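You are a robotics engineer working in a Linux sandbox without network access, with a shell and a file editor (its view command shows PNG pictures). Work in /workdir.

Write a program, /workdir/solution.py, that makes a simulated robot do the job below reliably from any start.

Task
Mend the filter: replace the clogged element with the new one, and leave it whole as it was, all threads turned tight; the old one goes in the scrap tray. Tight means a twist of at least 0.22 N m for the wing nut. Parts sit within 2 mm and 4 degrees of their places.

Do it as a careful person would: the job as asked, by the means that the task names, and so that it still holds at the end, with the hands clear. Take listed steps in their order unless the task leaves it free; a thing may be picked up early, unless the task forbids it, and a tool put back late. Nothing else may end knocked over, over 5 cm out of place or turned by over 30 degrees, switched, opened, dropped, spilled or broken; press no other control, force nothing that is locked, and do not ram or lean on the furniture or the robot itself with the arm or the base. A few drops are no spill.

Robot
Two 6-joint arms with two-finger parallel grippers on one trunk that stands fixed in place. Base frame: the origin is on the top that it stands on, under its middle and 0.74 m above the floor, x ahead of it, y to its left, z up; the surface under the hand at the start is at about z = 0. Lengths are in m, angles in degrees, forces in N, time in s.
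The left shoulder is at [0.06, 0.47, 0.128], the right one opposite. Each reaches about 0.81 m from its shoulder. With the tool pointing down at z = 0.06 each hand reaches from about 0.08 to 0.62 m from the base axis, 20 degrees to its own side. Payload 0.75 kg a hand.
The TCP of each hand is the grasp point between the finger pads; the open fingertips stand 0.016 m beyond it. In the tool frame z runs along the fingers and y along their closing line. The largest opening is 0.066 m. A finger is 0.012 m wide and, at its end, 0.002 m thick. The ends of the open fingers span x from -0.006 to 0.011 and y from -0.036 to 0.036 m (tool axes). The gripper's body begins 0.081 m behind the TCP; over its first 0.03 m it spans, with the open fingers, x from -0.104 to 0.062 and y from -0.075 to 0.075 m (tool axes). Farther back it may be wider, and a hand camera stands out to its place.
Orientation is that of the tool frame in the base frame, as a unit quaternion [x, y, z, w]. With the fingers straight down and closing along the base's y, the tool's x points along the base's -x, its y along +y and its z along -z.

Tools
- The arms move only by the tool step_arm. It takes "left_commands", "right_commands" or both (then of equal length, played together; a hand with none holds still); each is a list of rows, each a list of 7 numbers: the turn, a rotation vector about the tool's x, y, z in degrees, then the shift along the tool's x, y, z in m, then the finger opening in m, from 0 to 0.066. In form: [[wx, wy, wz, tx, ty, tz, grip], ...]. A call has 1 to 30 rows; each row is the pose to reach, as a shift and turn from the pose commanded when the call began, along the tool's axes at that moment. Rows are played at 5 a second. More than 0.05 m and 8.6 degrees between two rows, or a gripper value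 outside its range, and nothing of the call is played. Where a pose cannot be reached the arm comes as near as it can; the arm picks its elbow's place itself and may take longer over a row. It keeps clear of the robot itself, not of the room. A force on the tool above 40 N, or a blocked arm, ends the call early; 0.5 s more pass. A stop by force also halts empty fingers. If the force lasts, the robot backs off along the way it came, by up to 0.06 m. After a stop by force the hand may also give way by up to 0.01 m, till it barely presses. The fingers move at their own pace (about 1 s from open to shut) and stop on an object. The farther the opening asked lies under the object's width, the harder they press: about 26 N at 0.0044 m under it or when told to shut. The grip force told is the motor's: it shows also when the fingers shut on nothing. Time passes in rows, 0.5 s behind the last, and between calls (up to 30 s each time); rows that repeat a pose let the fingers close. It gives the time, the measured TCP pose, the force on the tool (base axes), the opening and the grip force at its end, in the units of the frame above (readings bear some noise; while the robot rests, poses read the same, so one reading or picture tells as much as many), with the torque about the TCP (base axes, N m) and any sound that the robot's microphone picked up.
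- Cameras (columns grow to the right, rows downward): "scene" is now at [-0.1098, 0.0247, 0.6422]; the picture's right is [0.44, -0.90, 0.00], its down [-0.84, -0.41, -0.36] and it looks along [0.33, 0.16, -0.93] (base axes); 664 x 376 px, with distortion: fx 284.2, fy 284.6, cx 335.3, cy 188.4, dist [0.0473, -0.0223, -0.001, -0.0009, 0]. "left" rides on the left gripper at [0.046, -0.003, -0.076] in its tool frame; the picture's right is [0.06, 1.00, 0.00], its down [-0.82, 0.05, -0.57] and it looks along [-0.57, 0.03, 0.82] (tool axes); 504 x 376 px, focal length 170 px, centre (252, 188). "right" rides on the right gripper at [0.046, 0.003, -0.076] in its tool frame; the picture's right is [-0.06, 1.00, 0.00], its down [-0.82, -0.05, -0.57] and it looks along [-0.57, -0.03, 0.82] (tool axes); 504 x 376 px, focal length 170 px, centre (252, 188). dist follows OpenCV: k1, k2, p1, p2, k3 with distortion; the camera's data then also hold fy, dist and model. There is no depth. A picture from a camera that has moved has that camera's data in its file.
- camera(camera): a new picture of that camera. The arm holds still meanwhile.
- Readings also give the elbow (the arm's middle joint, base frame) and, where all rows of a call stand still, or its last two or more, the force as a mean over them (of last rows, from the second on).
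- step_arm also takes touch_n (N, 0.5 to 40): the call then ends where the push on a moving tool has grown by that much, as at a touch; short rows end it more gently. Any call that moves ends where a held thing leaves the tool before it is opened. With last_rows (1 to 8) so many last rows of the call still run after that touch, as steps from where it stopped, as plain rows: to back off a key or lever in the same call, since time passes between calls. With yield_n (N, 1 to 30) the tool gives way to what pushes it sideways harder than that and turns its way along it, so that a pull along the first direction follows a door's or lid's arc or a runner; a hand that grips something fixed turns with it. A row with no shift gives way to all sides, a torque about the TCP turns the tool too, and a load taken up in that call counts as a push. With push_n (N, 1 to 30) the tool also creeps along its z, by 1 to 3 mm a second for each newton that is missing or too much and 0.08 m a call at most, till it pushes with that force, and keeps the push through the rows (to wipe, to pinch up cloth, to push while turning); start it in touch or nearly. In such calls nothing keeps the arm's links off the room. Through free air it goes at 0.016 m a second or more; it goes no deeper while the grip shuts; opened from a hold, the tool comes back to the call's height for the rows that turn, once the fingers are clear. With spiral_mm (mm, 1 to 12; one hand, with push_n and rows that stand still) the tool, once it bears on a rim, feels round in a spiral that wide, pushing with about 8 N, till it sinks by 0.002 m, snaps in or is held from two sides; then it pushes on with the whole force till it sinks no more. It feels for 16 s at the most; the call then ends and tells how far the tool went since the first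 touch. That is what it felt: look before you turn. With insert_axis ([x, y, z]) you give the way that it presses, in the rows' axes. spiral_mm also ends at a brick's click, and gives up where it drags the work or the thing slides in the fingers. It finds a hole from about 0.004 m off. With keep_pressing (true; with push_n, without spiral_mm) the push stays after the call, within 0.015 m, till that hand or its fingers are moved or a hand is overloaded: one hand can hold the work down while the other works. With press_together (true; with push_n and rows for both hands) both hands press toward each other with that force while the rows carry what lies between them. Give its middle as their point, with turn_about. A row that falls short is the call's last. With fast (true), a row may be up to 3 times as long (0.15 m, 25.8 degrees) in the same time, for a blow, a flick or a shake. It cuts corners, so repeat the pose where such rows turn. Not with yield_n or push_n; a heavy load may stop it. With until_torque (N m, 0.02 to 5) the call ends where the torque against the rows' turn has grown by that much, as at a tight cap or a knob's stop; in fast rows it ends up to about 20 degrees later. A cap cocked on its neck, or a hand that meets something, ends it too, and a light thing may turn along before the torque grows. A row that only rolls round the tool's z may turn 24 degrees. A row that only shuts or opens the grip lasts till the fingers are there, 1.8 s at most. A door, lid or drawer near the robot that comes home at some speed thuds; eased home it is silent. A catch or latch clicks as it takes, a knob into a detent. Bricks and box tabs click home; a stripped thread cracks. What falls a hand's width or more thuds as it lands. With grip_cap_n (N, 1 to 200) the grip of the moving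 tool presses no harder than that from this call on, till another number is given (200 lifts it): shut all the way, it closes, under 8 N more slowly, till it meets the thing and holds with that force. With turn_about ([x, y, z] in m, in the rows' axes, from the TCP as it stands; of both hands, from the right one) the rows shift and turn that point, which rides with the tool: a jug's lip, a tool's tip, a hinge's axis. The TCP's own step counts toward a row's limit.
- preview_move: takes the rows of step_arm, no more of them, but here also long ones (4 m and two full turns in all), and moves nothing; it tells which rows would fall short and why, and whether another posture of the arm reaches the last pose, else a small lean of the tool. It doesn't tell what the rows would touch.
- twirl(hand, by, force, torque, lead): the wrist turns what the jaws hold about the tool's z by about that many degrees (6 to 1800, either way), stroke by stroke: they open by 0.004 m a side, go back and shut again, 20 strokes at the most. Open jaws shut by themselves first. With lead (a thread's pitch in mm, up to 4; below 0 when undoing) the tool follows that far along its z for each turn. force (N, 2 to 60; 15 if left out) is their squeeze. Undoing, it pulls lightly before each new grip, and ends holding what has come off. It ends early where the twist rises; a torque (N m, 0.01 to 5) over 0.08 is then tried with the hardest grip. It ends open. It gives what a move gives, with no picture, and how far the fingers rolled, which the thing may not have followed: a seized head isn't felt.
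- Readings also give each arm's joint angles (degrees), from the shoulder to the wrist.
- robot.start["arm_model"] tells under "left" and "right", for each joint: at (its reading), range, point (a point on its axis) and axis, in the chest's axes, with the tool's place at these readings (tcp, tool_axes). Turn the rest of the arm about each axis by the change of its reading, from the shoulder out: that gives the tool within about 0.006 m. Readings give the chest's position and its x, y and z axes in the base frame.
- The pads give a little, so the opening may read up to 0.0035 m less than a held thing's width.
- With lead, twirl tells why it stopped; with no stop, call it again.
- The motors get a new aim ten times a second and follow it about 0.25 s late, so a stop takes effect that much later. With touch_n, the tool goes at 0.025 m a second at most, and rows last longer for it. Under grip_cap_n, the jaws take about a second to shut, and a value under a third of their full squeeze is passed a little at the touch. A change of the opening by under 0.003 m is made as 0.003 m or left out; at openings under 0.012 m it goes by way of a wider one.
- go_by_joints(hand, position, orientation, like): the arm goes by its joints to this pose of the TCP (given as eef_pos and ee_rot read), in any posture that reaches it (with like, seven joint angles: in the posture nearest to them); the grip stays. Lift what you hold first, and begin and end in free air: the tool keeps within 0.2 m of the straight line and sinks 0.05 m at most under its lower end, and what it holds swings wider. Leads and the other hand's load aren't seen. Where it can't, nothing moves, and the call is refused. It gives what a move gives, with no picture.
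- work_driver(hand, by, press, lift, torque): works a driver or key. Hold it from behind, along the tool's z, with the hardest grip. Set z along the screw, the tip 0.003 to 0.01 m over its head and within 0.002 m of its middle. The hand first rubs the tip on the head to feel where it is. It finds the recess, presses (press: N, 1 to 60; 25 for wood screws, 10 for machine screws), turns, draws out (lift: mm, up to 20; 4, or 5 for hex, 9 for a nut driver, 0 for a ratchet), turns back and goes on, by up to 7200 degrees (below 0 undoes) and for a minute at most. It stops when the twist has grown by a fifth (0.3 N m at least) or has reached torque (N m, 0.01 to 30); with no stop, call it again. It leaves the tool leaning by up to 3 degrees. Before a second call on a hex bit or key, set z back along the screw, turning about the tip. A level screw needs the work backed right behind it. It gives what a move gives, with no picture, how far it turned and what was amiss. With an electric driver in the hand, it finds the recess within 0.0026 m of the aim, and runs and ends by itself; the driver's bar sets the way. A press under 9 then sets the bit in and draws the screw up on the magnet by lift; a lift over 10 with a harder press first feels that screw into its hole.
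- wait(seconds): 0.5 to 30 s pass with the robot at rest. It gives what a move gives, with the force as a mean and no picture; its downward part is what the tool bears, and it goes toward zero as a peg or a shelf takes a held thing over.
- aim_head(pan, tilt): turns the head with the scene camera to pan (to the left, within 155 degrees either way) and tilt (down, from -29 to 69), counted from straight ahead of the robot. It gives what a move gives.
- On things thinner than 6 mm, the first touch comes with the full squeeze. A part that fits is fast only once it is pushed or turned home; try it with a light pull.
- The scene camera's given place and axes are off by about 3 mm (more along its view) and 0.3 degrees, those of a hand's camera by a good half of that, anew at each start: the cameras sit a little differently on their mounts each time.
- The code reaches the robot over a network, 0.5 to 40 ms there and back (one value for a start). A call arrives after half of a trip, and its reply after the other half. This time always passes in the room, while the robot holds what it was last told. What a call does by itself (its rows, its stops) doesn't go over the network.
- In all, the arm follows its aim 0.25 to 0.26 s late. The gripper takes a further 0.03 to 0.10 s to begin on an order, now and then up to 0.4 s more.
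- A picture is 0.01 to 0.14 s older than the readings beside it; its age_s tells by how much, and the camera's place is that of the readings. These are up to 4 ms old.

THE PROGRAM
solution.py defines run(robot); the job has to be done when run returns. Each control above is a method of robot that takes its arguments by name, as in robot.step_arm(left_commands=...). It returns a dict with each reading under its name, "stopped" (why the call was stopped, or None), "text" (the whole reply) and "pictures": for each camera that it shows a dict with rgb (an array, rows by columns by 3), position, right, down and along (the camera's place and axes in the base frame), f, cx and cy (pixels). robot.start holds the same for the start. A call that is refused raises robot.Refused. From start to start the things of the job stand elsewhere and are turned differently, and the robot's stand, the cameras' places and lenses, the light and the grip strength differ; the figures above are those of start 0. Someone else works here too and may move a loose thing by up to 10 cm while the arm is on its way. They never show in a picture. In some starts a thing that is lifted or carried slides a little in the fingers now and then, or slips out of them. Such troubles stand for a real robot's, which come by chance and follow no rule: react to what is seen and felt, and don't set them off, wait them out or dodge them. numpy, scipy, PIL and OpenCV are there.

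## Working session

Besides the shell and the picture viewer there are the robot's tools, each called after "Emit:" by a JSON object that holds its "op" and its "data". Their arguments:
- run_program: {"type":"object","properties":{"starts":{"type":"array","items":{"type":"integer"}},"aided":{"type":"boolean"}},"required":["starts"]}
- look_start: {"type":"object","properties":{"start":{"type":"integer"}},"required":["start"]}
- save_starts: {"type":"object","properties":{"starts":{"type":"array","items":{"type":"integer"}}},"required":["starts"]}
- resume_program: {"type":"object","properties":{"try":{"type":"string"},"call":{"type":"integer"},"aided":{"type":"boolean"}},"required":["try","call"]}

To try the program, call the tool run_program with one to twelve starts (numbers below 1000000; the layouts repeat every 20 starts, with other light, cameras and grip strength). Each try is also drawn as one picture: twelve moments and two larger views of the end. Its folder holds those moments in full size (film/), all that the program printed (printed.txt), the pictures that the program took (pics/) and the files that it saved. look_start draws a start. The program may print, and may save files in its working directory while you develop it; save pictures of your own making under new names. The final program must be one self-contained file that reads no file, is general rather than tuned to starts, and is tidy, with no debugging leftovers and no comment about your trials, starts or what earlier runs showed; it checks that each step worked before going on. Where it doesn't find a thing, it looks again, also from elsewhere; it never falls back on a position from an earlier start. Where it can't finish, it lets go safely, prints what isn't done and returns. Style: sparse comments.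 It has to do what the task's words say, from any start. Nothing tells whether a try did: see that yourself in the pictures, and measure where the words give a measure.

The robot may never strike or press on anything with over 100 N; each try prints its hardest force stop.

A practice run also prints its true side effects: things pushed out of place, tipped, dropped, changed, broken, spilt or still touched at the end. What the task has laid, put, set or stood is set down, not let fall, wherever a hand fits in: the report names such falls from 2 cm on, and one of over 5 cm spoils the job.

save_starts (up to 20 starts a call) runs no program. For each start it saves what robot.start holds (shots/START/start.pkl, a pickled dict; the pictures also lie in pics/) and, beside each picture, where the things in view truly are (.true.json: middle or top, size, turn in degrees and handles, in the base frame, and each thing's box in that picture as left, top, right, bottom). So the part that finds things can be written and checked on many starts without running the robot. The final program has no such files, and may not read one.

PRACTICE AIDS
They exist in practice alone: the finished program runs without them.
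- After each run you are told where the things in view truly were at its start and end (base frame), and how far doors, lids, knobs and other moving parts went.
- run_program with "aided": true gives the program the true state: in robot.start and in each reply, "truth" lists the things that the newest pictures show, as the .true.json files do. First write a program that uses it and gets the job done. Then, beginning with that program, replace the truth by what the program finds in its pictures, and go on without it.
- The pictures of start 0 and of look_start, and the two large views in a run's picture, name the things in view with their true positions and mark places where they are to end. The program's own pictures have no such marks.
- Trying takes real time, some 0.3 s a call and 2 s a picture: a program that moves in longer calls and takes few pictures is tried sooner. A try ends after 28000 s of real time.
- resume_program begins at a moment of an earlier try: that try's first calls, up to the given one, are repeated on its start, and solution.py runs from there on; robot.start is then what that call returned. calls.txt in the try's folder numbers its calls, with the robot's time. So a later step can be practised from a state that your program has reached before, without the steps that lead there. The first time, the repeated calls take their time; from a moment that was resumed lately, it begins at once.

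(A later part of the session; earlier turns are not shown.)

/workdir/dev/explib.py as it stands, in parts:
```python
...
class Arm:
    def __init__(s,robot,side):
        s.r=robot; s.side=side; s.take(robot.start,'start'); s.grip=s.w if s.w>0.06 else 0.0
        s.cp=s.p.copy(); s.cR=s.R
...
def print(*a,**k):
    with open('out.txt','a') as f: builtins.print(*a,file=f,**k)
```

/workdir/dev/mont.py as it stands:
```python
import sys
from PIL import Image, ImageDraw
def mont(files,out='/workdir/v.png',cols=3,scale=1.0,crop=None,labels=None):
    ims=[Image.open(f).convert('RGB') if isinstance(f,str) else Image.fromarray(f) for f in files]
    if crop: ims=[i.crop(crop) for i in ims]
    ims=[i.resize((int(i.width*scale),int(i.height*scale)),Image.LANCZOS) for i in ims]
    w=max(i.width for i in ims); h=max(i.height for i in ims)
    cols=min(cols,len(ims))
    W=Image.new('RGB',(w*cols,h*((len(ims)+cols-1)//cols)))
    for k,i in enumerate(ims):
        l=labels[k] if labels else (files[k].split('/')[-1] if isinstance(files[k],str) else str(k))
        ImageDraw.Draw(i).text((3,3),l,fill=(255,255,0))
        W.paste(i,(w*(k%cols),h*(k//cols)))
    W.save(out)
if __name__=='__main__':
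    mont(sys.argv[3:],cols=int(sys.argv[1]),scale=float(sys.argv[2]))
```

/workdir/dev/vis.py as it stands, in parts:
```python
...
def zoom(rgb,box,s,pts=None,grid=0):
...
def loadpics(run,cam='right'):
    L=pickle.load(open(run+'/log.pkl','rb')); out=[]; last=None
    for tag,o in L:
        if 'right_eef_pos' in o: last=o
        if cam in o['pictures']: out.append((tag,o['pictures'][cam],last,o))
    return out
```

Emit:
{"op": "run_program", "data": {"starts": [0,1,2,7,18], "aided": true}}

```text
start 0: the program ran to its end; ended at 66 s after 41 calls; force stops 0; side effects: none; picture: runs/007_start0/film.png
truly, at the start (base frame, m): new element middle [0.288, 0.066, 0.028], turned -68.0 degrees; filter cover middle [0.31, -0.07, 0.067], turned -90.0 degrees; wing nut middle [0.31, -0.07, 0.116], turned -90.0 degrees; scrap tray top [0.217, 0.201, 0.004], turned -66.0 degrees; scrap tray middle [0.217, 0.201, 0.015], turned -66.0 degrees; filter leaflet middle [0.512, -0.035, 0.133], turned -96.0 degrees; gauging probe middle [0.22, 0.42, 0.066], turned -90.0 degrees; probe slide middle [0.359, 0.482, 0.079], slid to 0.0 (shut 0.0, open 0.042)
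truly, at the end (base frame, m): new element middle [0.288, 0.066, 0.028], turned -68.0 degrees; filter cover middle [0.31, -0.07, 0.067], turned -90.0 degrees; wing nut middle [0.31, -0.07, 0.116], turned -90.0 degrees; scrap tray top [0.217, 0.201, 0.004], turned -66.0 degrees; scrap tray middle [0.217, 0.201, 0.015], turned -66.0 degrees; filter leaflet middle [0.512, -0.035, 0.133], turned -96.0 degrees; gauging probe middle [0.22, 0.42, 0.066], turned -90.0 degrees; probe slide middle [0.359, 0.482, 0.079], slid to 0.0 (shut 0.0, open 0.042)
truly, parts that move: probe slide slides from 0 (shut) to 42 (open) mm: 0 at the start, 0 to 0 on the way, 0 at the end; swing arm turns from 0 (shut) to 80 (open) degrees: 80 at the start, 80 to 80 on the way, 80 at the end

start 1: the program ran to its end; ended at 68 s after 41 calls; force stops 0; side effects: none; picture: runs/007_start1/film.png
truly, at the start (base frame, m): new element middle [0.196, -0.11, 0.028], turned 138.0 degrees; filter cover middle [0.36, -0.12, 0.067], turned -90.0 degrees; wing nut middle [0.36, -0.12, 0.116], turned -90.0 degrees; scrap tray top [0.363, 0.004, 0.004], turned 82.0 degrees; scrap tray middle [0.363, 0.004, 0.015], turned 82.0 degrees; filter leaflet middle [0.588, -0.115, 0.133], turned -100.0 degrees; gauging probe middle [0.27, 0.37, 0.066], turned -90.0 degrees
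truly, at the end (base frame, m): new element middle [0.196, -0.11, 0.028], turned 138.0 degrees; filter cover middle [0.36, -0.12, 0.067], turned -90.0 degrees; wing nut middle [0.36, -0.12, 0.116], turned -90.0 degrees; scrap tray top [0.363, 0.004, 0.004], turned 82.0 degrees; scrap tray middle [0.363, 0.004, 0.015], turned 82.0 degrees; filter leaflet middle [0.588, -0.115, 0.133], turned -100.0 degrees; gauging probe middle [0.27, 0.37, 0.066], turned -90.0 degrees
truly, parts that move: probe slide slides from 0 (shut) to 42 (open) mm: 0 at the start, 0 to 0 on the way, 0 at the end; swing arm turns from 0 (shut) to 80 (open) degrees: 80 at the start, 80 to 80 on the way, 80 at the end

start 2: the program crashed; ended at 0 s after 1 calls; force stops 0; side effects: none; picture: runs/007_start2/film.png
truly, at the start (base frame, m): new element middle [0.099, -0.188, 0.028], turned 12.0 degrees; filter cover middle [0.26, -0.22, 0.067], turned -90.0 degrees; wing nut middle [0.26, -0.22, 0.116], turned -90.0 degrees; scrap tray top [0.155, 0.072, 0.004], turned -112.0 degrees; swing arm middle [0.323, 0.347, 0.08], turned to 80.0 degrees (shut 0.0, open 80.0); probe slide middle [0.309, 0.332, 0.079], slid to 0.0 (shut 0.0, open 0.042); probe leaflet middle [0.519, 0.44, 0.133], turned -90.0 degrees; gauging probe middle [0.17, 0.27, 0.066], turned -90.0 degrees; copper test workpiece middle [0.26, 0.63, 0.008], turned -90.0 degrees; filter leaflet middle [0.454, -0.111, 0.133], turned -92.0 degrees
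truly, at the end (base frame, m): new element middle [0.099, -0.188, 0.028], turned 12.0 degrees; filter cover middle [0.26, -0.22, 0.067], turned -90.0 degrees; wing nut middle [0.26, -0.22, 0.116], turned -90.0 degrees; scrap tray top [0.155, 0.072, 0.004], turned -112.0 degrees; swing arm middle [0.323, 0.347, 0.08], turned to 80.0 degrees (shut 0.0, open 80.0); probe slide middle [0.309, 0.332, 0.079], slid to 0.0 (shut 0.0, open 0.042); probe leaflet middle [0.519, 0.44, 0.133], turned -90.0 degrees; gauging probe middle [0.17, 0.27, 0.066], turned -90.0 degrees; copper test workpiece middle [0.26, 0.63, 0.008], turned -90.0 degrees; filter leaflet middle [0.454, -0.111, 0.133], turned -92.0 degrees
truly, parts that move: swing arm turns from 0 (shut) to 80 (open) degrees: 80 at the start, 80 to 80 on the way, 80 at the end; probe slide slides from 0 (shut) to 42 (open) mm: 0 at the start, 0 to 0 on the way, 0 at the end
Traceback (most recent call last):
  File "solution.py", line 61, in run
    try: main(robot)
         ~~~~^^^^^^^
  File "solution.py", line 69, in main
    B.cmd([.28,.42,.32],down(0))
    ~~~~~^^^^^^^^^^^^^^^^^^^^^^^
  File "solution.py", line 31, in cmd
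    return s.rel(np.array(p)-s.cp,R*s.cR.inv(),**kw)
           ~~~~~^^^^^^^^^^^^^^^^^^^^^^^^^^^^^^^^^^^^
  File "solution.py", line 29, in rel
    return s.rows(rows,tag,**kw)
           ~~~~~~^^^^^^^^^^^^^^^
  File "solution.py", line 19, in rows
    return s.take(s.r.step_arm(**{s.side+'_commands':[[float(x) for x in r] for r in rows]},**kw),tag)
                  ~~~~~~~~~~~~^^^^^^^^^^^^^^^^^^^^^^^^^^^^^^^^^^^^^^^^^^^^^^^^^^^^^^^^^^^^^^^^^^^
Refused: 0.0661 is not a number from 0 to 0.066

start 7: the program ran to its end; ended at 68 s after 41 calls; force stops 0; side effects: none; picture: runs/007_start7/film.png
truly, at the start (base frame, m): new element middle [0.273, 0.015, 0.028], turned -136.0 degrees; filter cover middle [0.31, -0.17, 0.067], turned -90.0 degrees; wing nut middle [0.31, -0.17, 0.116], turned -90.0 degrees; scrap tray top [0.296, 0.136, 0.004], turned -107.0 degrees; filter leaflet middle [0.506, -0.226, 0.133], turned -80.0 degrees; scrap tray middle [0.296, 0.136, 0.015], turned -107.0 degrees; gauging probe middle [0.22, 0.32, 0.066], turned -90.0 degrees; probe slide middle [0.359, 0.382, 0.079], slid to 0.0 (shut 0.0, open 0.042); swing arm middle [0.373, 0.397, 0.08], turned to 80.0 degrees (shut 0.0, open 80.0)
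truly, at the end (base frame, m): new element middle [0.273, 0.015, 0.028], turned -136.0 degrees; filter cover middle [0.31, -0.17, 0.067], turned -90.0 degrees; wing nut middle [0.31, -0.17, 0.116], turned -90.0 degrees; scrap tray top [0.296, 0.136, 0.004], turned -107.0 degrees; scrap tray middle [0.296, 0.136, 0.015], turned -107.0 degrees; filter leaflet middle [0.506, -0.226, 0.133], turned -80.0 degrees; gauging probe middle [0.22, 0.32, 0.066], turned -90.0 degrees; swing arm middle [0.373, 0.397, 0.08], turned to 80.0 degrees (shut 0.0, open 80.0)
truly, parts that move: probe slide slides from 0 (shut) to 42 (open) mm: 0 at the start, 0 to 0 on the way, 0 at the end; swing arm turns from 0 (shut) to 80 (open) degrees: 80 at the start, 80 to 80 on the way, 80 at the end

start 18: the program crashed; ended at 0 s after 1 calls; force stops 0; side effects: none; picture: runs/007_start18/film.png
truly, at the start (base frame, m): new element middle [0.369, -0.005, 0.028], turned 35.0 degrees; filter cover middle [0.36, -0.12, 0.067], turned -90.0 degrees; wing nut middle [0.36, -0.12, 0.116], turned -90.0 degrees; scrap tray top [0.248, 0.133, 0.004], turned -62.0 degrees; scrap tray middle [0.248, 0.133, 0.015], turned -62.0 degrees; filter leaflet middle [0.59, -0.21, 0.133], turned -88.0 degrees; gauging probe middle [0.27, 0.37, 0.066], turned -90.0 degrees; probe slide middle [0.409, 0.432, 0.079], slid to 0.0 (shut 0.0, open 0.042); swing arm middle [0.423, 0.447, 0.08], turned to 80.0 degrees (shut 0.0, open 80.0)
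truly, at the end (base frame, m): new element middle [0.369, -0.005, 0.028], turned 35.0 degrees; filter cover middle [0.36, -0.12, 0.067], turned -90.0 degrees; wing nut middle [0.36, -0.12, 0.116], turned -90.0 degrees; scrap tray top [0.248, 0.133, 0.004], turned -62.0 degrees; scrap tray middle [0.248, 0.133, 0.015], turned -62.0 degrees; filter leaflet middle [0.59, -0.21, 0.133], turned -88.0 degrees; gauging probe middle [0.27, 0.37, 0.066], turned -90.0 degrees; probe slide middle [0.409, 0.432, 0.079], slid to 0.0 (shut 0.0, open 0.042); swing arm middle [0.423, 0.447, 0.08], turned to 80.0 degrees (shut 0.0, open 80.0)
truly, parts that move: probe slide slides from 0 (shut) to 42 (open) mm: 0 at the start, 0 to 0 on the way, 0 at the end; swing arm turns from 0 (shut) to 80 (open) degrees: 80 at the start, 80 to 80 on the way, 80 at the end
Traceback (most recent call last):
  File "solution.py", line 61, in run
    try: main(robot)
         ~~~~^^^^^^^
  File "solution.py", line 69, in main
    B.cmd([.28,.42,.32],down(0))
    ~~~~~^^^^^^^^^^^^^^^^^^^^^^^
  File "solution.py", line 31, in cmd
    return s.rel(np.array(p)-s.cp,R*s.cR.inv(),**kw)
           ~~~~~^^^^^^^^^^^^^^^^^^^^^^^^^^^^^^^^^^^^
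  File "solution.py", line 29, in rel
    return s.rows(rows,tag,**kw)
           ~~~~~~^^^^^^^^^^^^^^^
  File "solution.py", line 19, in rows
    return s.take(s.r.step_arm(**{s.side+'_commands':[[float(x) for x in r] for r in rows]},**kw),tag)
                  ~~~~~~~~~~~~^^^^^^^^^^^^^^^^^^^^^^^^^^^^^^^^^^^^^^^^^^^^^^^^^^^^^^^^^^^^^^^^^^^
Refused: 0.0661 is not a number from 0 to 0.066
```

```bash
cd /workdir; sed -i 's/s.grip=s.w if s.w>0.06 else 0.0/s.grip=0.066 if s.w>0.06 else 0.0/' dev/explib.py; ./py - <<'EOF'
from vis import *
P=loadpics('runs/007_start1')
g=lambda im:(255*(im/255.)**.6).astype(np.uint8)
print(len(P),P[-1][2]['right_gripper_width'])
ims=[zoom(g(P[-2][1]['rgb']),(0,130,504,376),3,grid=20),zoom(g(P[-1][1]['rgb']),(0,130,504,376),3,grid=20)]
mont(ims,cols=1)
for s in range(0,20,4):
    d=pickle.load(open(f'shots/{s}/start.pkl','rb'))
    for side in ['left','right']:
        p=d['pictures'][side]; R=Rot.from_quat(d[side+'_ee_rot']).inv()
        print(s,side,R.apply(p['position']-np.array(d[side+'_eef_pos'])),R.apply(p['right']),R.apply(p['along']),p['f'],p['cx'],p['cy'],p['rgb'].shape)
EOF
```

```text
18 0.0182
0 left [ 0.0473 -0.0022 -0.0767] [0.0604 0.9982 0.0012] [-0.5735  0.0337  0.8184] 169.9 252.0 188.0 (376, 504, 3)
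0 right [ 0.0457  0.0029 -0.0762] [-0.0593  0.9982  0.0003] [-0.5736 -0.0343  0.8184] 169.9 252.0 188.0 (376, 504, 3)
4 left [ 0.047  -0.0035 -0.0771] [ 0.0598  0.9982 -0.002 ] [-0.5738  0.0361  0.8182] 169.9 252.0 188.0 (376, 504, 3)
4 right [ 0.0467  0.0036 -0.0765] [-0.0598  0.9982 -0.0011] [-0.5734 -0.0334  0.8187] 169.9 252.0 188.0 (376, 504, 3)
8 left [ 0.0469 -0.003  -0.0765] [0.0587 0.9983 0.0005] [-0.575   0.0334  0.8176] 169.9 252.0 188.0 (376, 504, 3)
8 right [ 0.0462  0.0032 -0.0766] [-0.0602  0.9982 -0.0004] [-0.5738 -0.0344  0.8182] 169.9 252.0 188.0 (376, 504, 3)
12 left [ 0.047  -0.0032 -0.0765] [ 0.0605  0.9981 -0.    ] [-0.5734  0.0347  0.8186] 169.9 252.0 188.0 (376, 504, 3)
12 right [ 0.0461  0.0032 -0.0764] [-0.0585  0.9982  0.0012] [-0.5734 -0.0346  0.8186] 169.9 252.0 188.0 (376, 504, 3)
16 left [ 0.046  -0.0036 -0.0769] [ 0.0592  0.9983 -0.0021] [-0.5725  0.0357  0.8192] 169.9 252.0 188.0 (376, 504, 3)
16 right [ 0.0466  0.0032 -0.0763] [-0.0623  0.9981 -0.0005] [-0.5737 -0.0355  0.8184] 169.9 252.0 188.0 (376, 504, 3)
```

View /workdir/v.png

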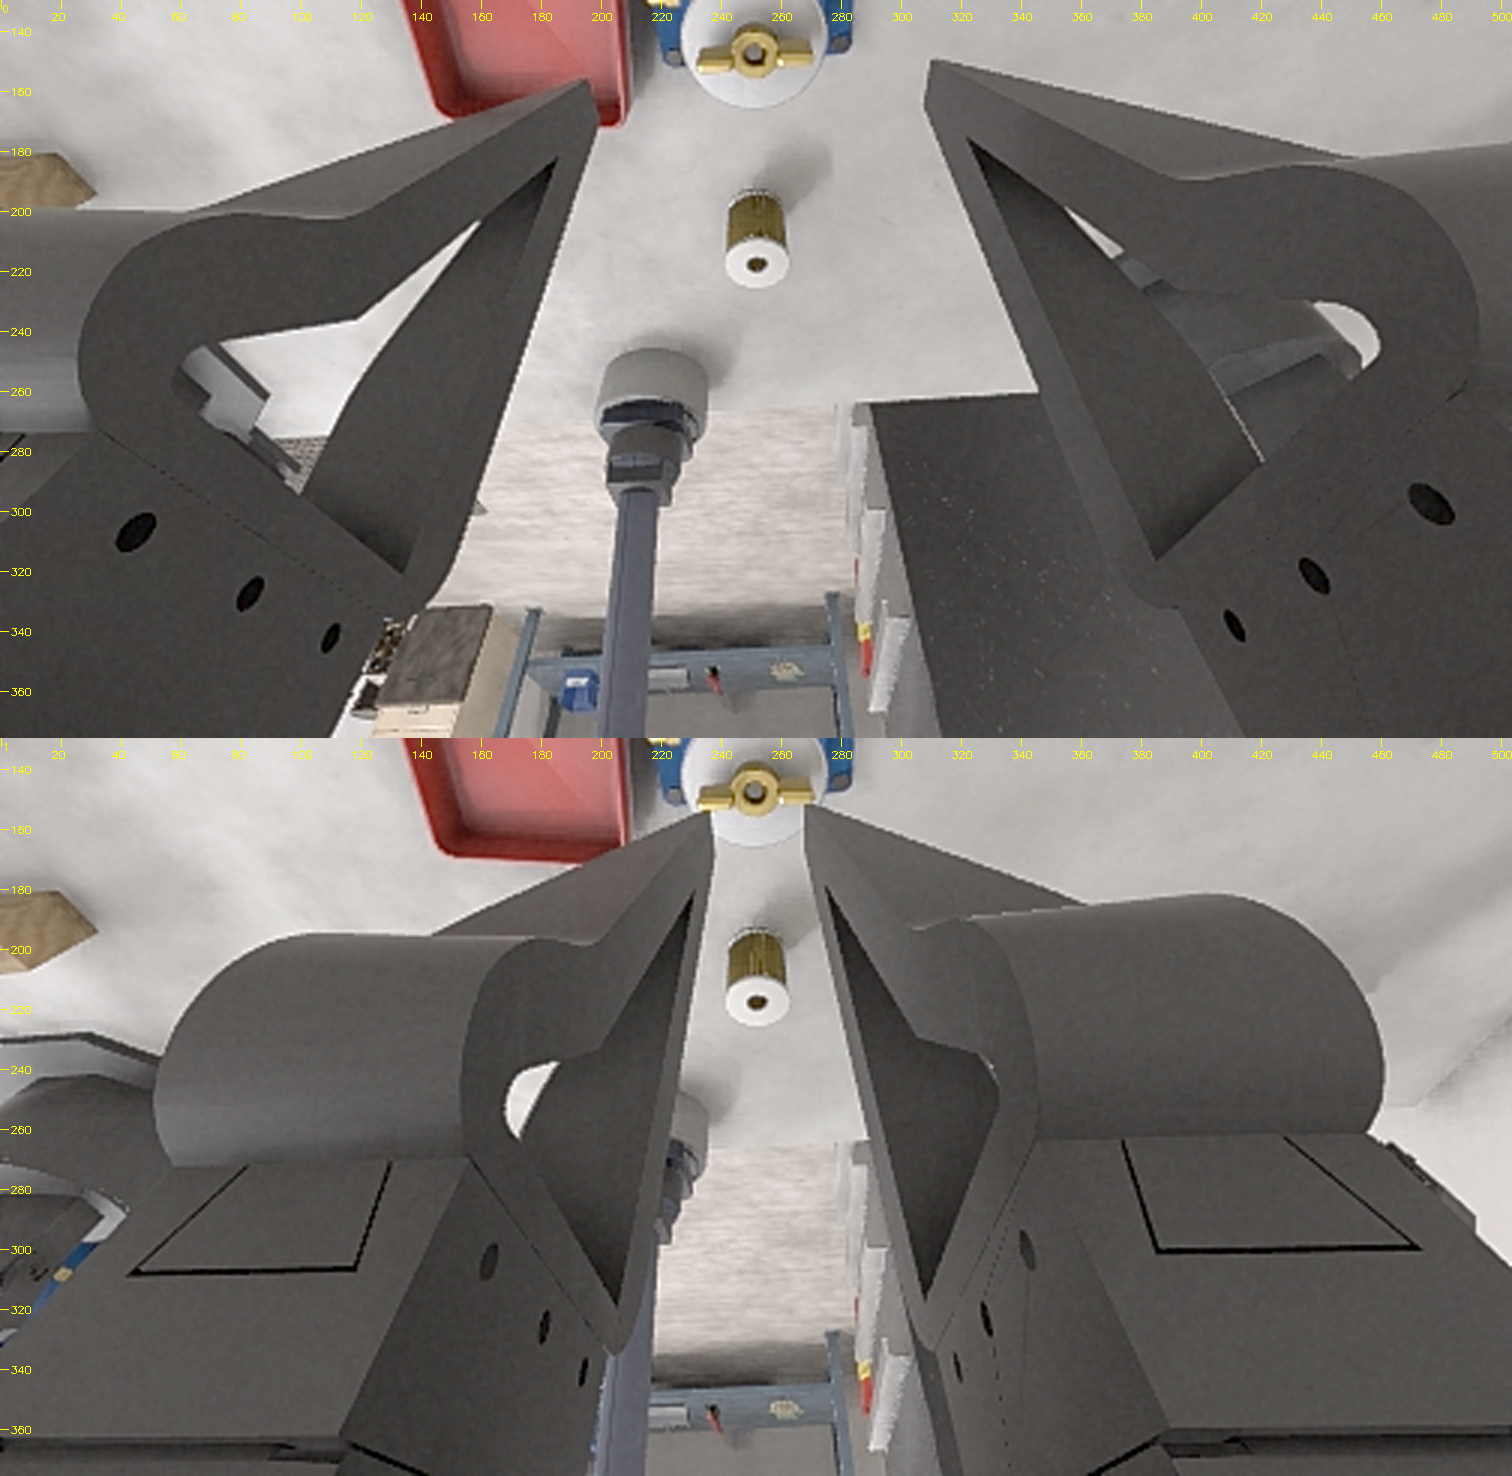

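```bash
cd /workdir; cat > dev/core.py <<'EOF'
import cv2
import numpy as np
from scipy.spatial.transform import Rotation as Rot

MM = 0.001
UP = np.array([0.0, 0.0, 1.0])


def frame(position=(0, 0, 0), axes=None):
    T = np.eye(4)
    T[:3, 3] = position
    if axes is not None:
        T[:3, :3] = axes
    return T


def inv(T):
    return frame(-T[:3, :3].T @ T[:3, 3], T[:3, :3].T)


def carry(T, points):
    return np.asarray(points) @ T[:3, :3].T + T[:3, 3]


def turn(degrees):
    return Rot.from_rotvec(np.radians(degrees)).as_matrix()


def turn_of(axes):
    return np.degrees(Rot.from_matrix(axes).as_rotvec())


def twist(x):
    return frame(x[:3], turn(x[3:]))


def untwist(T):
    return np.r_[T[:3, 3], turn_of(T[:3, :3])]


def unit(v):
    return v / np.maximum(np.linalg.norm(v, axis=-1, keepdims=True), 1e-12)


def norm(v):
    return float(np.linalg.norm(v))


class Picture:
    """An undistorted picture, balanced so that the bench is a neutral grey of 1."""

    def __init__(self, data):
        rgb = np.ascontiguousarray(data["rgb"]).astype(np.float32)
        self.f = np.array([data["f"], data.get("fy", data["f"])])
        self.centre = np.array([data["cx"], data["cy"]]) - 0.5
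        if "dist" in data:
            K = np.array([[self.f[0], 0, self.centre[0]], [0, self.f[1], self.centre[1]], [0, 0, 1]])
            rgb = cv2.undistort(rgb, K, np.array(data["dist"], float))
        axes = np.column_stack([data["right"], data["down"], data["along"]])
        self.camera = frame(data["position"], Rot.from_matrix(axes).as_matrix())
        sample = rgb[::4, ::4].reshape(-1, 3)
        light = sample.mean(1)
        self.rgb = rgb / np.median(sample[light > np.percentile(light, 55)], axis=0).astype(np.float32)
        r, g, b = np.moveaxis(cv2.GaussianBlur(self.rgb, (0, 0), 0.7), 2, 0)
        self.light = (r + g + b) / 3
        self.layers = np.dstack([self.light, b - r, r - g])
        self.size = np.array(self.light.shape[::-1])

    def pixels(self, points):
        return self.centre + self.f * points[..., :2] / np.maximum(points[..., 2:], 1e-3)

    def inside(self, uv, margin=2):
        return np.all((uv >= margin) & (uv <= self.size - 1 - margin), axis=-1)

    def sample(self, image, uv):
        uv = np.asarray(uv, np.float32)
        flat = uv.reshape(-1, uv.shape[-2], 2)
        got = cv2.remap(image, flat, None, cv2.INTER_LINEAR, borderMode=cv2.BORDER_REPLICATE)
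        return got.reshape(uv.shape[:-1] + image.shape[2:])


ANY, BLUE, DARK, BRASS = range(4)


def edge_strength(inner, outer, kind):
    """How well a step between two colours fits an edge that has this kind on its inner side."""
    step = inner - outer
    level = 0.25 + (inner[..., 0] + outer[..., 0]) / 2
    size = np.sqrt(step[..., 0] ** 2 + step[..., 1] ** 2 + step[..., 2] ** 2)
    choices = [size, step[..., 1], -step[..., 0], -step[..., 1]]
    return np.maximum(np.choose(kind, choices), 0), level


def edges(points, outward, along, kind):
    n = len(points)
    return np.column_stack([points, np.broadcast_to(outward, (n, 3)), np.broadcast_to(along, (n, 3)), np.full(n, kind)])


def ring(radius, z, count, kind=ANY, centre=(0, 0), sign=1):
    a = (np.arange(count) + 0.5) * 2 * np.pi / count
    out = np.column_stack([np.cos(a), np.sin(a), 0 * a])
    return edges(radius * out + [*centre, z], sign * out, np.cross(UP, out), kind)


def line(a, b, outward, count, kind=ANY):
    a, b = np.array(a, float), np.array(b, float)
    return edges(a + np.outer((np.arange(count) + 0.5) / count, b - a), outward, unit(b - a), kind)


def facing(curve, eye):
    return np.einsum("ij,ij->i", eye - curve[:, :3], curve[:, 3:6]) > 0


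def behind_can(points, eye, radius, low, high):
    """Which points an upright cylinder at the origin hides from the eye."""
    d = eye - points
    dz = np.where(np.abs(d[:, 2]) < 1e-9, 1e-9, d[:, 2])
    t0, t1 = np.sort([(low - points[:, 2]) / dz, (high - points[:, 2]) / dz], axis=0)
    t0, t1 = np.maximum(t0, 0), np.minimum(t1, 1)
    t = np.clip(-np.einsum("ij,ij->i", points[:, :2], d[:, :2]) / np.maximum((d[:, :2] ** 2).sum(1), 1e-12), t0, t1)
    return (t1 > t0) & (np.linalg.norm(points[:, :2] + t[:, None] * d[:, :2], axis=1) < radius)


def behind_box(points, eye, low, high):
    d = eye - points
    d = np.where(np.abs(d) < 1e-9, 1e-9, d)
    t = np.sort([(np.array(low) - points) / d, (np.array(high) - points) / d], axis=0)
    return np.minimum(t[1].min(1), 1) > np.maximum(t[0].max(1), 0)


def project_edges(pic, curve, T):
    points = carry(T, curve[:, :3])
    uv = pic.pixels(points)
    along = unit(pic.pixels(points + 1e-4 * curve[:, 6:9] @ T[:3, :3].T) - uv)
    normal = along[:, ::-1] * [1, -1]
    out = pic.pixels(points + 1e-4 * curve[:, 3:6] @ T[:3, :3].T) - uv
    return points, uv, normal * np.where((normal * out).sum(1) < 0, -1, 1)[:, None]


def seek_edges(pic, uv, normal, kind, reach):
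    """For each point, the offset along its normal of the best edge nearby, and that edge's contrast."""
    s = np.arange(-np.ceil(2 * reach) - 2, np.ceil(2 * reach) + 2.01, 0.5)
    profile = pic.sample(pic.layers, uv[:, None] + s[None, :, None] * normal[:, None])
    strength, level = edge_strength(profile[:, :-4], profile[:, 4:], kind[:, None])
    a, b, c = strength[:, :-2], strength[:, 1:-1], strength[:, 2:]
    s = s[3:-3]
    contrast = b / level[:, 1:-1]
    score = np.where((b >= a) & (b > c), contrast / (contrast + 0.1) * np.exp(-0.5 * (s / reach) ** 2), 0)
    i, k = np.arange(len(uv)), score.argmax(1)
    fine = 0.25 * (a - c)[i, k] / np.minimum((a - 2 * b + c)[i, k], -1e-9)
    return s[k] + np.clip(fine, -0.25, 0.25), np.where(score[i, k] > 0, contrast[i, k], 0)


def fit_edges(pic, model, T, spread, pivot=None, free=None, reaches=(4, 3, 2, 1.5, 1, 1, 0.8), start=None):
    """Refines T (model to camera) against the picture's edges.

    The model moves in the pivot frame (given in the camera's); spread is the prior's deviation there.
    Returns the pose and the share of the model's visible edge that the picture confirms.
    """
    pivot = T if pivot is None else pivot
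    local = inv(pivot) @ T
    x = np.zeros(6) if start is None else untwist(inv(pivot) @ start @ inv(local))
    prior = np.diag(1 / np.array(spread, float) ** 2)
    share = 0.0
    for reach in reaches:
        moved = pivot @ twist(x)
        T = moved @ local
        curve = model(inv(T)[:3, 3])
        points, uv, normal = project_edges(pic, curve, T)
        seen = pic.inside(uv, 3) & (points[:, 2] > 0.01)
        if free is not None:
            seen &= free(points, uv)
        if seen.sum() < 12:
            return T, 0.0, None
        curve, points, uv, normal = curve[seen], points[seen], uv[seen], normal[seen]
        offset, contrast = seek_edges(pic, uv, normal, curve[:, 9].astype(int), reach)
        pull = normal * pic.f / points[:, 2:]
        pull = np.column_stack([pull, -(pull * points[:, :2]).sum(1) / points[:, 2]])
        J = np.hstack([pull @ pivot[:3, :3], np.radians(np.cross(points - moved[:3, 3], pull) @ pivot[:3, :3])])
        trust = np.clip((contrast - 0.025) / 0.08, 0, 1)
        dx = np.zeros(6)
        for _ in range(5):
            w = 2 * trust / (1 + ((offset - J @ dx) / (0.45 * reach)) ** 2) ** 2
            dx = np.linalg.solve(J.T @ (w[:, None] * J) + prior, J.T @ (w * offset) - prior @ x)
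        x = x + dx
        share = float(np.mean(trust * (np.abs(offset - J @ dx) < 0.9)))
    info = dict(curve=curve, uv=uv, normal=normal, offset=offset, w=w, res=offset - J @ dx, H=J.T @ (w[:, None] * J) + prior, x=x, seen=seen)
    return pivot @ twist(x) @ local, share, info
EOF
cat >> dev/vis.py <<'EOF'
from core import *
def toolpose(o,side='right'): return frame(o[side+'_eef_pos'],Rot.from_quat(o[side+'_ee_rot']).as_matrix())
def showfit(data,info,box=None,s=4,pad=12):
    uv=info['uv']
    if box is None:
        lo=np.maximum(uv.min(0)-pad,0).astype(int); hi=np.minimum(uv.max(0)+pad,data['rgb'].shape[1::-1]).astype(int); box=(*lo,*hi)
        s=420/max(hi-lo)
    good=info['w']>0.5
    return zoom((255*(data['rgb']/255.)**.7).astype(np.uint8),box,s,[uv[good],uv[~good]])
EOF
cat > /tmp/a.py <<'EOF'
from vis import *
P=loadpics('runs/007_start1')
def tri(d,o,l,r):
    pic=Picture(d); M=inv(toolpose(o))@pic.camera
    f=lambda p:np.r_[pic.pixels(carry(inv(M),p))-r,pic.pixels(carry(inv(M),p*[1,-1,1]))-l]
    s=least_squares(f,[0,.03,0]); return s.x*1000,s.fun.round(1)
for l,r in [((195.5,155.7),(310.3,149.3)),((199.3,168.5),(307.7,163.5)),((153,317),(368,315)),((80,201),(432,185)),((116,202),(393,190)),((26,250),(492,240)),((134,321),(385,316))]:
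    print(tri(P[-2][1],P[-2][2],l,r))
for l,r in [((235.5,153.5),(268,151.5)),((238,167),(267.5,165)),((144,195),(364,185)),((105,195),(405,182)),((51,250),(461,240))]:
    print(tri(P[-1][1],P[-1][2],l,r))
EOF
./py /tmp/a.py
```

```text
(array([-13.6391,  50.694 ,  63.9686]), array([-0. , -0.1,  0. ,  0.1]))
(array([-23.1998,  47.7013,  56.7452]), array([-0. , -0.5,  0. ,  0.5]))
(array([-59.2054,  56.2426, -42.1947]), array([-0. , -1.5,  0. ,  1.6]))
(array([  8.4993,  66.4283, -25.2291]), array([-0. , -0.7,  0. ,  0.8]))
(array([  3.2905,  58.0048, -20.3152]), array([-0. , -0.8,  0. ,  0.8]))
(array([ 11.5755,  56.9685, -50.5698]), array([-0.1, -3.8,  0.2,  4.2]))
(array([-33.3599,  49.2262, -51.3454]), array([-0. , -0.4,  0. ,  0.4]))
(array([-7.23  , 12.8171, 48.9056]), array([ 0. ,  0.1, -0. , -0.1]))
(array([-21.4328,  12.6495,  53.1665]), array([ 0. ,  0.2, -0. , -0.2]))
(array([-4.6446, 57.0799, -5.0864]), array([-0. , -0.5,  0. ,  0.5]))
(array([  3.6884,  66.0391, -15.5243]), array([-0. , -1. ,  0.1,  1.1]))
(array([ 11.8178,  49.8922, -50.6461]), array([-0.1, -2.7,  0.1,  3. ]))
```

```bash
cd /workdir; cat > /tmp/a.py <<'EOF'
from vis import *
P=loadpics('runs/007_start1')
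def tri(obs):
    def f(p):
        out=[]
        for k,l,r in obs:
            d,o=P[k][1],P[k][2]; pic=Picture(d); M=inv(toolpose(o))@pic.camera; q=p+[0,o['right_gripper_width']/2,0]
            out+=list(np.r_[pic.pixels(carry(inv(M),q))-r,pic.pixels(carry(inv(M),q*[1,-1,1]))-l])
        return np.array(out)
    s=least_squares(f,[0,0,0.]); return (s.x*1000).round(1),s.fun.round(1)
print(tri([(-2,(195.5,155.7),(310.3,149.3)),(-1,(235.5,153.5),(268,151.5))]))
print(tri([(-2,(199.3,168.5),(307.7,163.5)),(-1,(238,167),(267.5,165))]))
print(tri([(-2,(153,317),(368,315)),(-1,(213,317),(302,316))]))
print(tri([(-2,(80,201),(432,185)),(-1,(180,196),(323,190))]))
print(tri([(-2,(116,202),(393,190)),(-1,(197,198),(305,193))]))
print(tri([(-2,(26,250),(492,240)),(-1,(154,250),(346,245))]))
print(tri([(-2,(60,200),(453,182)),(-1,(144,195),(364,185))]))
EOF
./py /tmp/a.py
```

```text
(array([ 6.3,  0.8, 17.6]), array([-2.1,  0. , -1.4,  0.2, -0.9,  0.1, -1.8, -0. ]))
(array([-2.3,  0.3, 17. ]), array([-1.9, -0.4, -1.1,  0.6, -1. ,  0.2, -1.9, -0.1]))
(array([-31.2,   8.2, -51.3]), array([-2.6, -1.2, -1.7,  1.9, -0.9, -0.7, -1.9,  0.4]))
(array([ 23.1,   8.1, -44.6]), array([-6.3, -0.6, -3.9,  0.8, -4.6, -0.1, -8. ,  1.1]))
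(array([ 17. ,   6.8, -37.7]), array([-4.2, -0.9, -2.6,  0.6, -2.6,  0.4, -4.6,  0.7]))
(array([ 21.1,   8.3, -57.7]), array([-5.9, -2.7, -3.8,  5.2, -4.1, -1.7, -7.2,  0.7]))
(array([ 18.7,  22.4, -37.7]), array([-2.7, -1.3, -1. ,  0.3, -4. ,  0.4, -6.3,  1.4]))
```

```bash
cd /workdir; cat > dev/calf.py <<'EOF'
from vis import *
G0=np.array([6.3,.3,17, -2.3,.3,17, -31.2,8.2,-51.3, 6.3,2.3,17, 18.7,22.4,-37.7, 23.1,-44.6])
def finger_model(G,w):
    G=G*1e-3; A,B,C,D,E=[G[3*i:3*i+3]+[0,w/2,0] for i in range(5)]
    mix=lambda a,b,t:a+(b-a)*t
    k=np.array([G[15],w/2,G[16]])
    one=np.vstack([line(mix(A,B,.15),mix(A,B,.85),[0,-1,0],5,DARK),line(mix(B,C,.03),mix(B,C,.9),[0,-1,0],24,DARK),
        line(mix(D,E,.04),mix(D,E,.9),[1,0,.5],24,DARK),line(k+[0,.014,0],k+[0,.019,0],[1,0,1],8,DARK)])
    return np.vstack([one,one*[1,-1,1,1,-1,1,1,-1,1,1]])
items=[]
for s in range(20):
    d=pickle.load(open(f'shots/{s}/start.pkl','rb'))
    for side in ['left','right']: items.append(((s,side),d['pictures'][side],d,side))
for s in [0,1,7]:
    P=loadpics(f'runs/007_start{s}')
    for k in [-1,-2,3]: items.append(((s,'right'),P[k][1],P[k][2],'right'))
for r,ks in [('005',[1,2,4,5]),('006',[3,4,10,22])]:
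    P=loadpics(f'runs/{r}_start4')
    for k in ks[:2] if r=='005' else []: items.append(((4,'right'),P[k][1],P[k][2],'right'))
keys=sorted(set(i[0] for i in items))
pics=[Picture(i[1]) for i in items]
given={}
for it,p in zip(items,pics): given.setdefault(it[0],inv(toolpose(it[2],it[3]))@p.camera)
G=G0.copy(); X={k:np.zeros(6) for k in keys}
sp=np.array([.0015]*3+[.2]*3)
for rnd in range(3):
    obs=[]
    for it,p in zip(items,pics):
        w=it[2][it[3]+'_gripper_width']; T0=inv(given[it[0]])
        T,sh,info=fit_edges(p,lambda e:finger_model(G,w),T0,sp,pivot=np.eye(4),reaches=(8,6,4,3,2,1.5,1,1))
        obs.append((it[0],p,w,T0,info,sh)); X[it[0]]=info['x']
    def res(z):
        g=z[:len(G)]; out=[(g-G0)/np.array([1,1,1,1,1,1,3,3,.01,1,1,1,3,3,.01,2,2])]
        for k,p,w,T0,info,sh in obs:
            x=z[len(G)+6*keys.index(k):][:6]*sp
            uv=p.pixels(carry(twist(x)@T0,finger_model(g,w)[info['seen'],:3]))
            out.append((((uv-info['uv'])*info['normal']).sum(1)-info['offset'])*np.sqrt(info['w']))
        out.append(z[len(G):])
        return np.concatenate(out)
    s=least_squares(res,np.r_[G,np.concatenate([X[k]/sp for k in keys])],max_nfev=4)
    G=s.x[:len(G)]; XX=s.x[len(G):].reshape(-1,6)*sp
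    print(G.round(2),np.sqrt(np.mean(s.fun**2)),'share',np.round(np.percentile([o[5] for o in obs],[0,10,50]),2))
print('mean',XX.mean(0),'sd',XX.std(0))
for k in [(0,'right'),(1,'right'),(7,'right'),(4,'right')]:
    print(k,[np.r_[o[4]['x'][:3]*1000,o[4]['x'][3:]].round(2).tolist() for o in obs if o[0]==k])
M={k:given[k]@inv(twist(XX[i])) for i,k in enumerate(keys)}
for side in ['left','right']:
    print(side,'given sd',np.std([given[k][:3,3] for k in keys if k[1]==side],0)*1000,'fitted sd',np.std([M[k][:3,3] for k in keys if k[1]==side],0)*1000,np.mean([M[k][:3,3] for k in keys if k[1]==side],0)*1000)
pickle.dump((G,M),open('dev/fing.pkl','wb'))
mont([showfit(items[i][1],obs[i][4],(0,130,504,376),1.6) for i in [3,14,40,43]],cols=2)
EOF
time ./py dev/calf.py
```

```text
[  6.3    0.26  16.28  -1.58   0.02  15.59 -28.02   7.43 -51.3    6.48   1.85  19.27  18.78  24.53 -37.7   23.02 -43.01] 0.4962829507452068 share [0.24 0.34 0.75]
[  6.38   0.14  16.07  -1.73  -0.04  15.67 -26.55   6.85 -51.3    7.32   2.    17.17  18.95  24.23 -37.7   23.61 -43.22] 0.22942670229413314 share [0.29 0.79 0.88]
[  6.34   0.18  16.13  -1.87   0.01  15.75 -26.16   6.69 -51.3    7.36   1.96  17.13  18.77  24.71 -37.7   24.25 -43.96] 0.22850101902426678 share [0.28 0.82 0.91]
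mean [ 0.     -0.     -0.0002  0.0045  0.0061  0.0026] sd [0.0011 0.001  0.0018 0.0866 0.0815 0.1107]
(0, 'right') [[0.9, 0.38, -0.85, -0.02, 0.11, -0.07], [0.98, 0.13, -0.11, -0.09, 0.08, -0.08], [0.86, 0.36, -0.99, -0.06, 0.12, -0.04], [0.85, 0.41, -0.94, -0.04, 0.14, -0.04]]
(1, 'right') [[-0.04, 1.87, 1.14, -0.04, 0.08, 0.22], [-0.08, 1.65, 1.58, -0.1, 0.1, 0.12], [-0.12, 1.88, 1.1, -0.03, 0.11, 0.19], [-0.0, 1.97, 1.06, 0.03, 0.07, 0.26]]
(7, 'right') [[-0.9, -2.0, -2.17, 0.1, 0.02, 0.19], [-0.93, -2.21, -1.56, 0.06, 0.03, 0.11], [-0.98, -1.99, -2.2, 0.11, 0.04, 0.24], [-0.89, -1.98, -2.23, 0.09, 0.01, 0.19]]
(4, 'right') [[1.65, 0.58, -2.73, -0.03, 0.16, 0.02], [1.69, 0.3, -1.62, -0.01, 0.13, 0.02], [1.79, 0.11, -1.11, -0.06, 0.1, 0.01]]
left given sd [0.39   0.5743 0.1773] fitted sd [1.3268 1.0982 1.2106] [ 46.3501  -2.8492 -76.6312]
right given sd [0.4735 0.5399 0.202 ] fitted sd [1.5394 0.6644 1.6515] [ 46.3534   2.8507 -76.1738]
real	0m35.040s
user	0m37.415s
sys	0m1.045s
```

View /workdir/v.png

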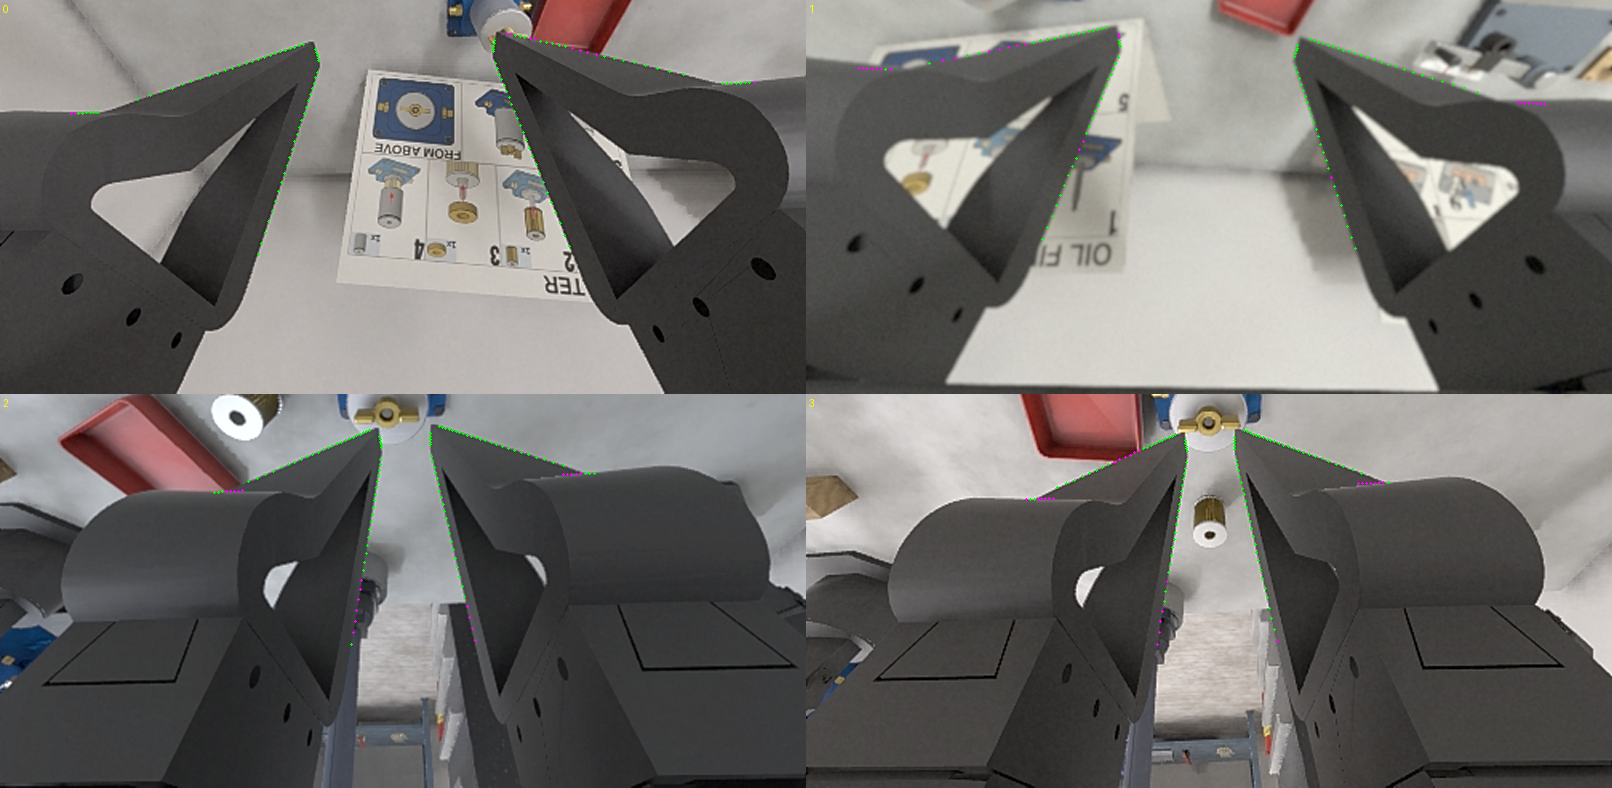

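```bash
cd /workdir; cat >> dev/core.py <<'EOF'


def finger_edges(opening):
    front, back, heel, nail, bend, knuckle = np.array(
        [[6.3, 0.2, 16.1], [-1.9, 0.0, 15.75], [-26.2, 6.7, -51.3], [7.4, 2.0, 17.1], [18.8, 24.7, -37.7], [24.25, 0, -43.96]]
    ) * MM + [0, opening / 2, 0]
    one = np.vstack([
        line(0.85 * front + 0.15 * back, 0.15 * front + 0.85 * back, [0, -1, 0], 5, DARK),
        line(0.97 * back + 0.03 * heel, 0.1 * back + 0.9 * heel, [0, -1, 0], 24, DARK),
        line(0.96 * nail + 0.04 * bend, 0.15 * nail + 0.85 * bend, [1, 0, 0.5], 24, DARK),
        line(knuckle + [0, 0.019, 0], knuckle + [0, 0.025, 0], [1, 0, 1], 8, DARK),
    ])
    return np.vstack([one, one * [1, -1, 1, 1, -1, 1, 1, -1, 1, 1]])


def finger_mask(pic, tool, opening):
    """The pixels that the fingers cover; tool is the tool's frame in the camera's."""
    outline = np.array([[7.5, -1, 17.5], [-3, -1, 17], [-28, 5.5, -51], [-45, 6, -80], [10, 45, -70], [27, 45, -44],
                        [25, 20, -43], [19.5, 24, -36], [8.5, 2.5, 18]]) * MM + [0, opening / 2, 0]
    mask = np.zeros(pic.light.shape, np.uint8)
    for side in (1, -1):
        uv = pic.pixels(carry(tool, outline * [1, side, 1]))
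        cv2.fillPoly(mask, [np.round(np.clip(uv, -3000, 3000)).astype(np.int32)], 1)
    return cv2.dilate(mask, np.ones((3, 3), np.uint8)).astype(np.float32)


def best_shift(pic, curve, T, reach, free=None):
    """The shift in the picture, within reach pixels, that lays a model's edges best on the picture's."""
    points, uv, normal = project_edges(pic, curve, T)
    if free is not None:
        keep = free(points, uv)
        curve, uv, normal = curve[keep], uv[keep], normal[keep]
    if len(uv) < 8:
        return np.zeros(2), 0.0
    steps = np.arange(-reach, reach + 0.01, 1.0)
    shifts = np.stack(np.meshgrid(steps, steps), -1).reshape(-1, 1, 2)
    at = uv + shifts
    strength, level = edge_strength(pic.sample(pic.layers, at - 1.2 * normal), pic.sample(pic.layers, at + 1.2 * normal),
                                    curve[:, 9].astype(int))
    score = (strength / (strength + 0.15 * level) * pic.inside(at)).mean(1)
    return shifts[score.argmax(), 0], float(score.max())


def shifted(pic, T, point, shift):
    """T moved across the view so that its point shifts by so many pixels."""
    return frame(np.r_[shift / pic.f * carry(T, point)[2], 0]) @ T
EOF
cat > dev/calb.py <<'EOF'
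from vis import *
names='ax ay hp rc sx sy sr sz gr gz cr cz fr fz'.split()
G0=np.array([47,55,6,6,39,47,4.5,8,29,28,27,106,5,17.])
def rrect(ax,ay,rc,n=14,m=3):
    out=[]
    for k in range(4):
        a,b=(ax,ay) if k%2==0 else (ay,ax)
        side=line([a,-b+rc,0],[a,b-rc,0],[1,0,0],n,BLUE)
        c=ring(rc,0,4*m,BLUE,(a-rc,b-rc))[:m]
        e=np.vstack([side,c]); R=turn([0,0,90*k])
        out.append(np.hstack([e[:,:3]@R.T,e[:,3:6]@R.T,e[:,6:9]@R.T,e[:,9:]]))
    return np.vstack(out)
def model(G,eye,state,keep=None):
    ax,ay,hp,rc,sx,sy,sr,sz,gr,gz,cr,cz,fr,fz=G*1e-3
    pl=rrect(ax,ay,rc); pl[:,2]=np.where(facing(pl,eye),0,hp)
    parts=[pl]+[ring(sr,sz,8,BLUE,(i*sx,j*sy),-1) for i in(1,-1) for j in (1,-1)]
    parts.append(ring(gr,gz,40,BLUE,sign=-1))
    nb=sum(map(len,parts))
    top={'cover':(cr,cz),'collar':(.017,.1),'clog':(.021,.09),'bare':(.003,.1165)}[state]
    parts.append(ring(*top,48 if state!='bare' else 10))
    c=np.vstack(parts)
    if keep is not None: return c[keep]
    p=c[:,:3]
    hid=behind_box(p,eye,[-.036,-.036,0],[.036,.036,.027])|behind_box(p,eye,[-.009,-.056,.008],[.009,.056,.025])
    r={'cover':.0285,'collar':.022,'clog':.022,'bare':.006}[state]
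    hid|=behind_can(p,eye,r,.031,top[1])|behind_can(p,eye,.025,.03,.035)
    hid[nb:]=facing(c[nb:],eye) if state!='bare' else False
    if state=='cover': hid[nb:]|=behind_box(p[nb:],eye,[-.004,-.022,.108],[.004,.022,.127])
    model.keep=np.nonzero(~hid)[0]
    return c[~hid]
if __name__=='__main__':
  _,M=pickle.load(open('dev/fing.pkl','rb'))
  items=[]
  for s,c in [(0,(.31,-.07)),(1,(.36,-.12)),(7,(.31,-.17))]:
    for it in loadpics(f'runs/007_start{s}')[2:]: items.append((s,c,it,'cover'))
  for it in loadpics('runs/002_start4')[1:]: items.append((4,(.31,-.17),it,'cover'))
  P=loadpics('runs/005_start4')
  for k,st in [(5,'cover'),(6,'cover'),(19,'collar'),(20,'collar'),(21,'collar')]: items.append((4,(.31,-.17),P[k],st))
  P=loadpics('runs/006_start4')
  for k,st in [(6,'clog'),(14,'bare'),(15,'bare'),(16,'bare'),(17,'bare'),(18,'bare')]: items.append((4,(.31,-.17),P[k],st))
  pics=[Picture(i[2][1]) for i in items]
  G=G0.copy(); sp=np.array([.01]*3+[5]*3); Ts={}
  for rnd in range(4):
    obs=[]
    for n,((s,c,it,st),p) in enumerate(zip(items,pics)):
        Mi=inv(M[(s,'right')]); T0=Mi@inv(toolpose(it[2]))@frame([*c,0])
        mask=finger_mask(p,Mi,it[2]['right_gripper_width'])
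        free=lambda pts,uv:p.sample(mask,uv)<.1
        mod=lambda e:model(G,e,st)
        if n not in Ts:
            sh,_=best_shift(p,mod(inv(T0)[:3,3]),T0,22,free); Ts[n]=shifted(p,T0,[0,0,.02],sh)
        T,sh,info=fit_edges(p,mod,T0,sp,pivot=Mi,free=free,start=Ts[n],reaches=(4,3,2,2,1.5,1,1,.8) if rnd<2 else (2,1.5,1,1,.8))
        Ts[n]=T; obs.append((p,T,info,model.keep[info['seen']],st,sh,T0,Mi))
    def one(g,x,o):
        p,T,info,keep,st=o[:5]
        uv=p.pixels(carry(T@twist(x*sp),model(g,inv(T)[:3,3],st,keep)[:,:3]))
        return (((uv-info['uv'])*info['normal']).sum(1)-info['offset'])*np.sqrt(info['w'])
    pri=np.array([5,5,2,3,5,5,2,2,1,.3,.5,.3,1,1]); H=np.diag(1/pri**2); b=(G-G0)/pri**2; ss=[]
    for o in obs:
        z=np.zeros(6); r=one(G,z,o); ss.append(np.mean(r**2))
        Jg=np.array([(one(G+1e-3*e,z,o)-r)/1e-3 for e in np.eye(len(G))]).T; Jx=np.array([(one(G,1e-4*e,o)-r)/1e-4 for e in np.eye(6)]).T
        Pn=np.eye(len(r))-Jx@np.linalg.solve(Jx.T@Jx+np.eye(6),Jx.T)
        H+=Jg.T@Pn@Jg; b+=Jg.T@Pn@r
    G=G-np.linalg.solve(H,b)
    print(dict(zip(names,G.round(2).tolist())),np.sqrt(np.mean(ss)),np.percentile([o[5] for o in obs],[0,10,50]).round(2))
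  pickle.dump([(it[0],it[1],it[2][2],it[3],o[1],o[5],o[7],o[2]['H']) for it,o in zip(items,obs)],open('dev/basefit.pkl','wb'))
  mont([showfit(items[i][2][1],obs[i][2]) for i in [1,7,19,27,34,41,53,56]],cols=4)
EOF
time ./py dev/calb.py
```

```text
{'ax': 46.89, 'ay': 55.19, 'hp': 5.92, 'rc': 6.07, 'sx': 38.81, 'sy': 47.19, 'sr': 4.55, 'sz': 7.84, 'gr': 29.17, 'gz': 27.82, 'cr': 27.07, 'cz': 106.08, 'fr': 5.0, 'fz': 17.0} 0.16729504751834376 [0.48 0.62 0.75]
{'ax': 46.79, 'ay': 55.39, 'hp': 6.01, 'rc': 6.11, 'sx': 38.66, 'sy': 47.41, 'sr': 4.59, 'sz': 7.77, 'gr': 29.36, 'gz': 27.69, 'cr': 27.2, 'cz': 106.12, 'fr': 5.0, 'fz': 17.0} 0.1719697348419351 [0.52 0.71 0.79]
{'ax': 46.69, 'ay': 55.55, 'hp': 6.27, 'rc': 6.13, 'sx': 38.55, 'sy': 47.59, 'sr': 4.63, 'sz': 7.84, 'gr': 29.52, 'gz': 27.61, 'cr': 27.33, 'cz': 106.18, 'fr': 5.0, 'fz': 17.0} 0.17504997082125334 [0.54 0.74 0.82]
{'ax': 46.59, 'ay': 55.68, 'hp': 6.59, 'rc': 6.11, 'sx': 38.46, 'sy': 47.75, 'sr': 4.66, 'sz': 7.93, 'gr': 29.65, 'gz': 27.54, 'cr': 27.46, 'cz': 106.17, 'fr': 5.0, 'fz': 17.0} 0.1758762145096195 [0.53 0.75 0.86]
real	0m15.744s
user	0m14.626s
sys	0m1.443s
```

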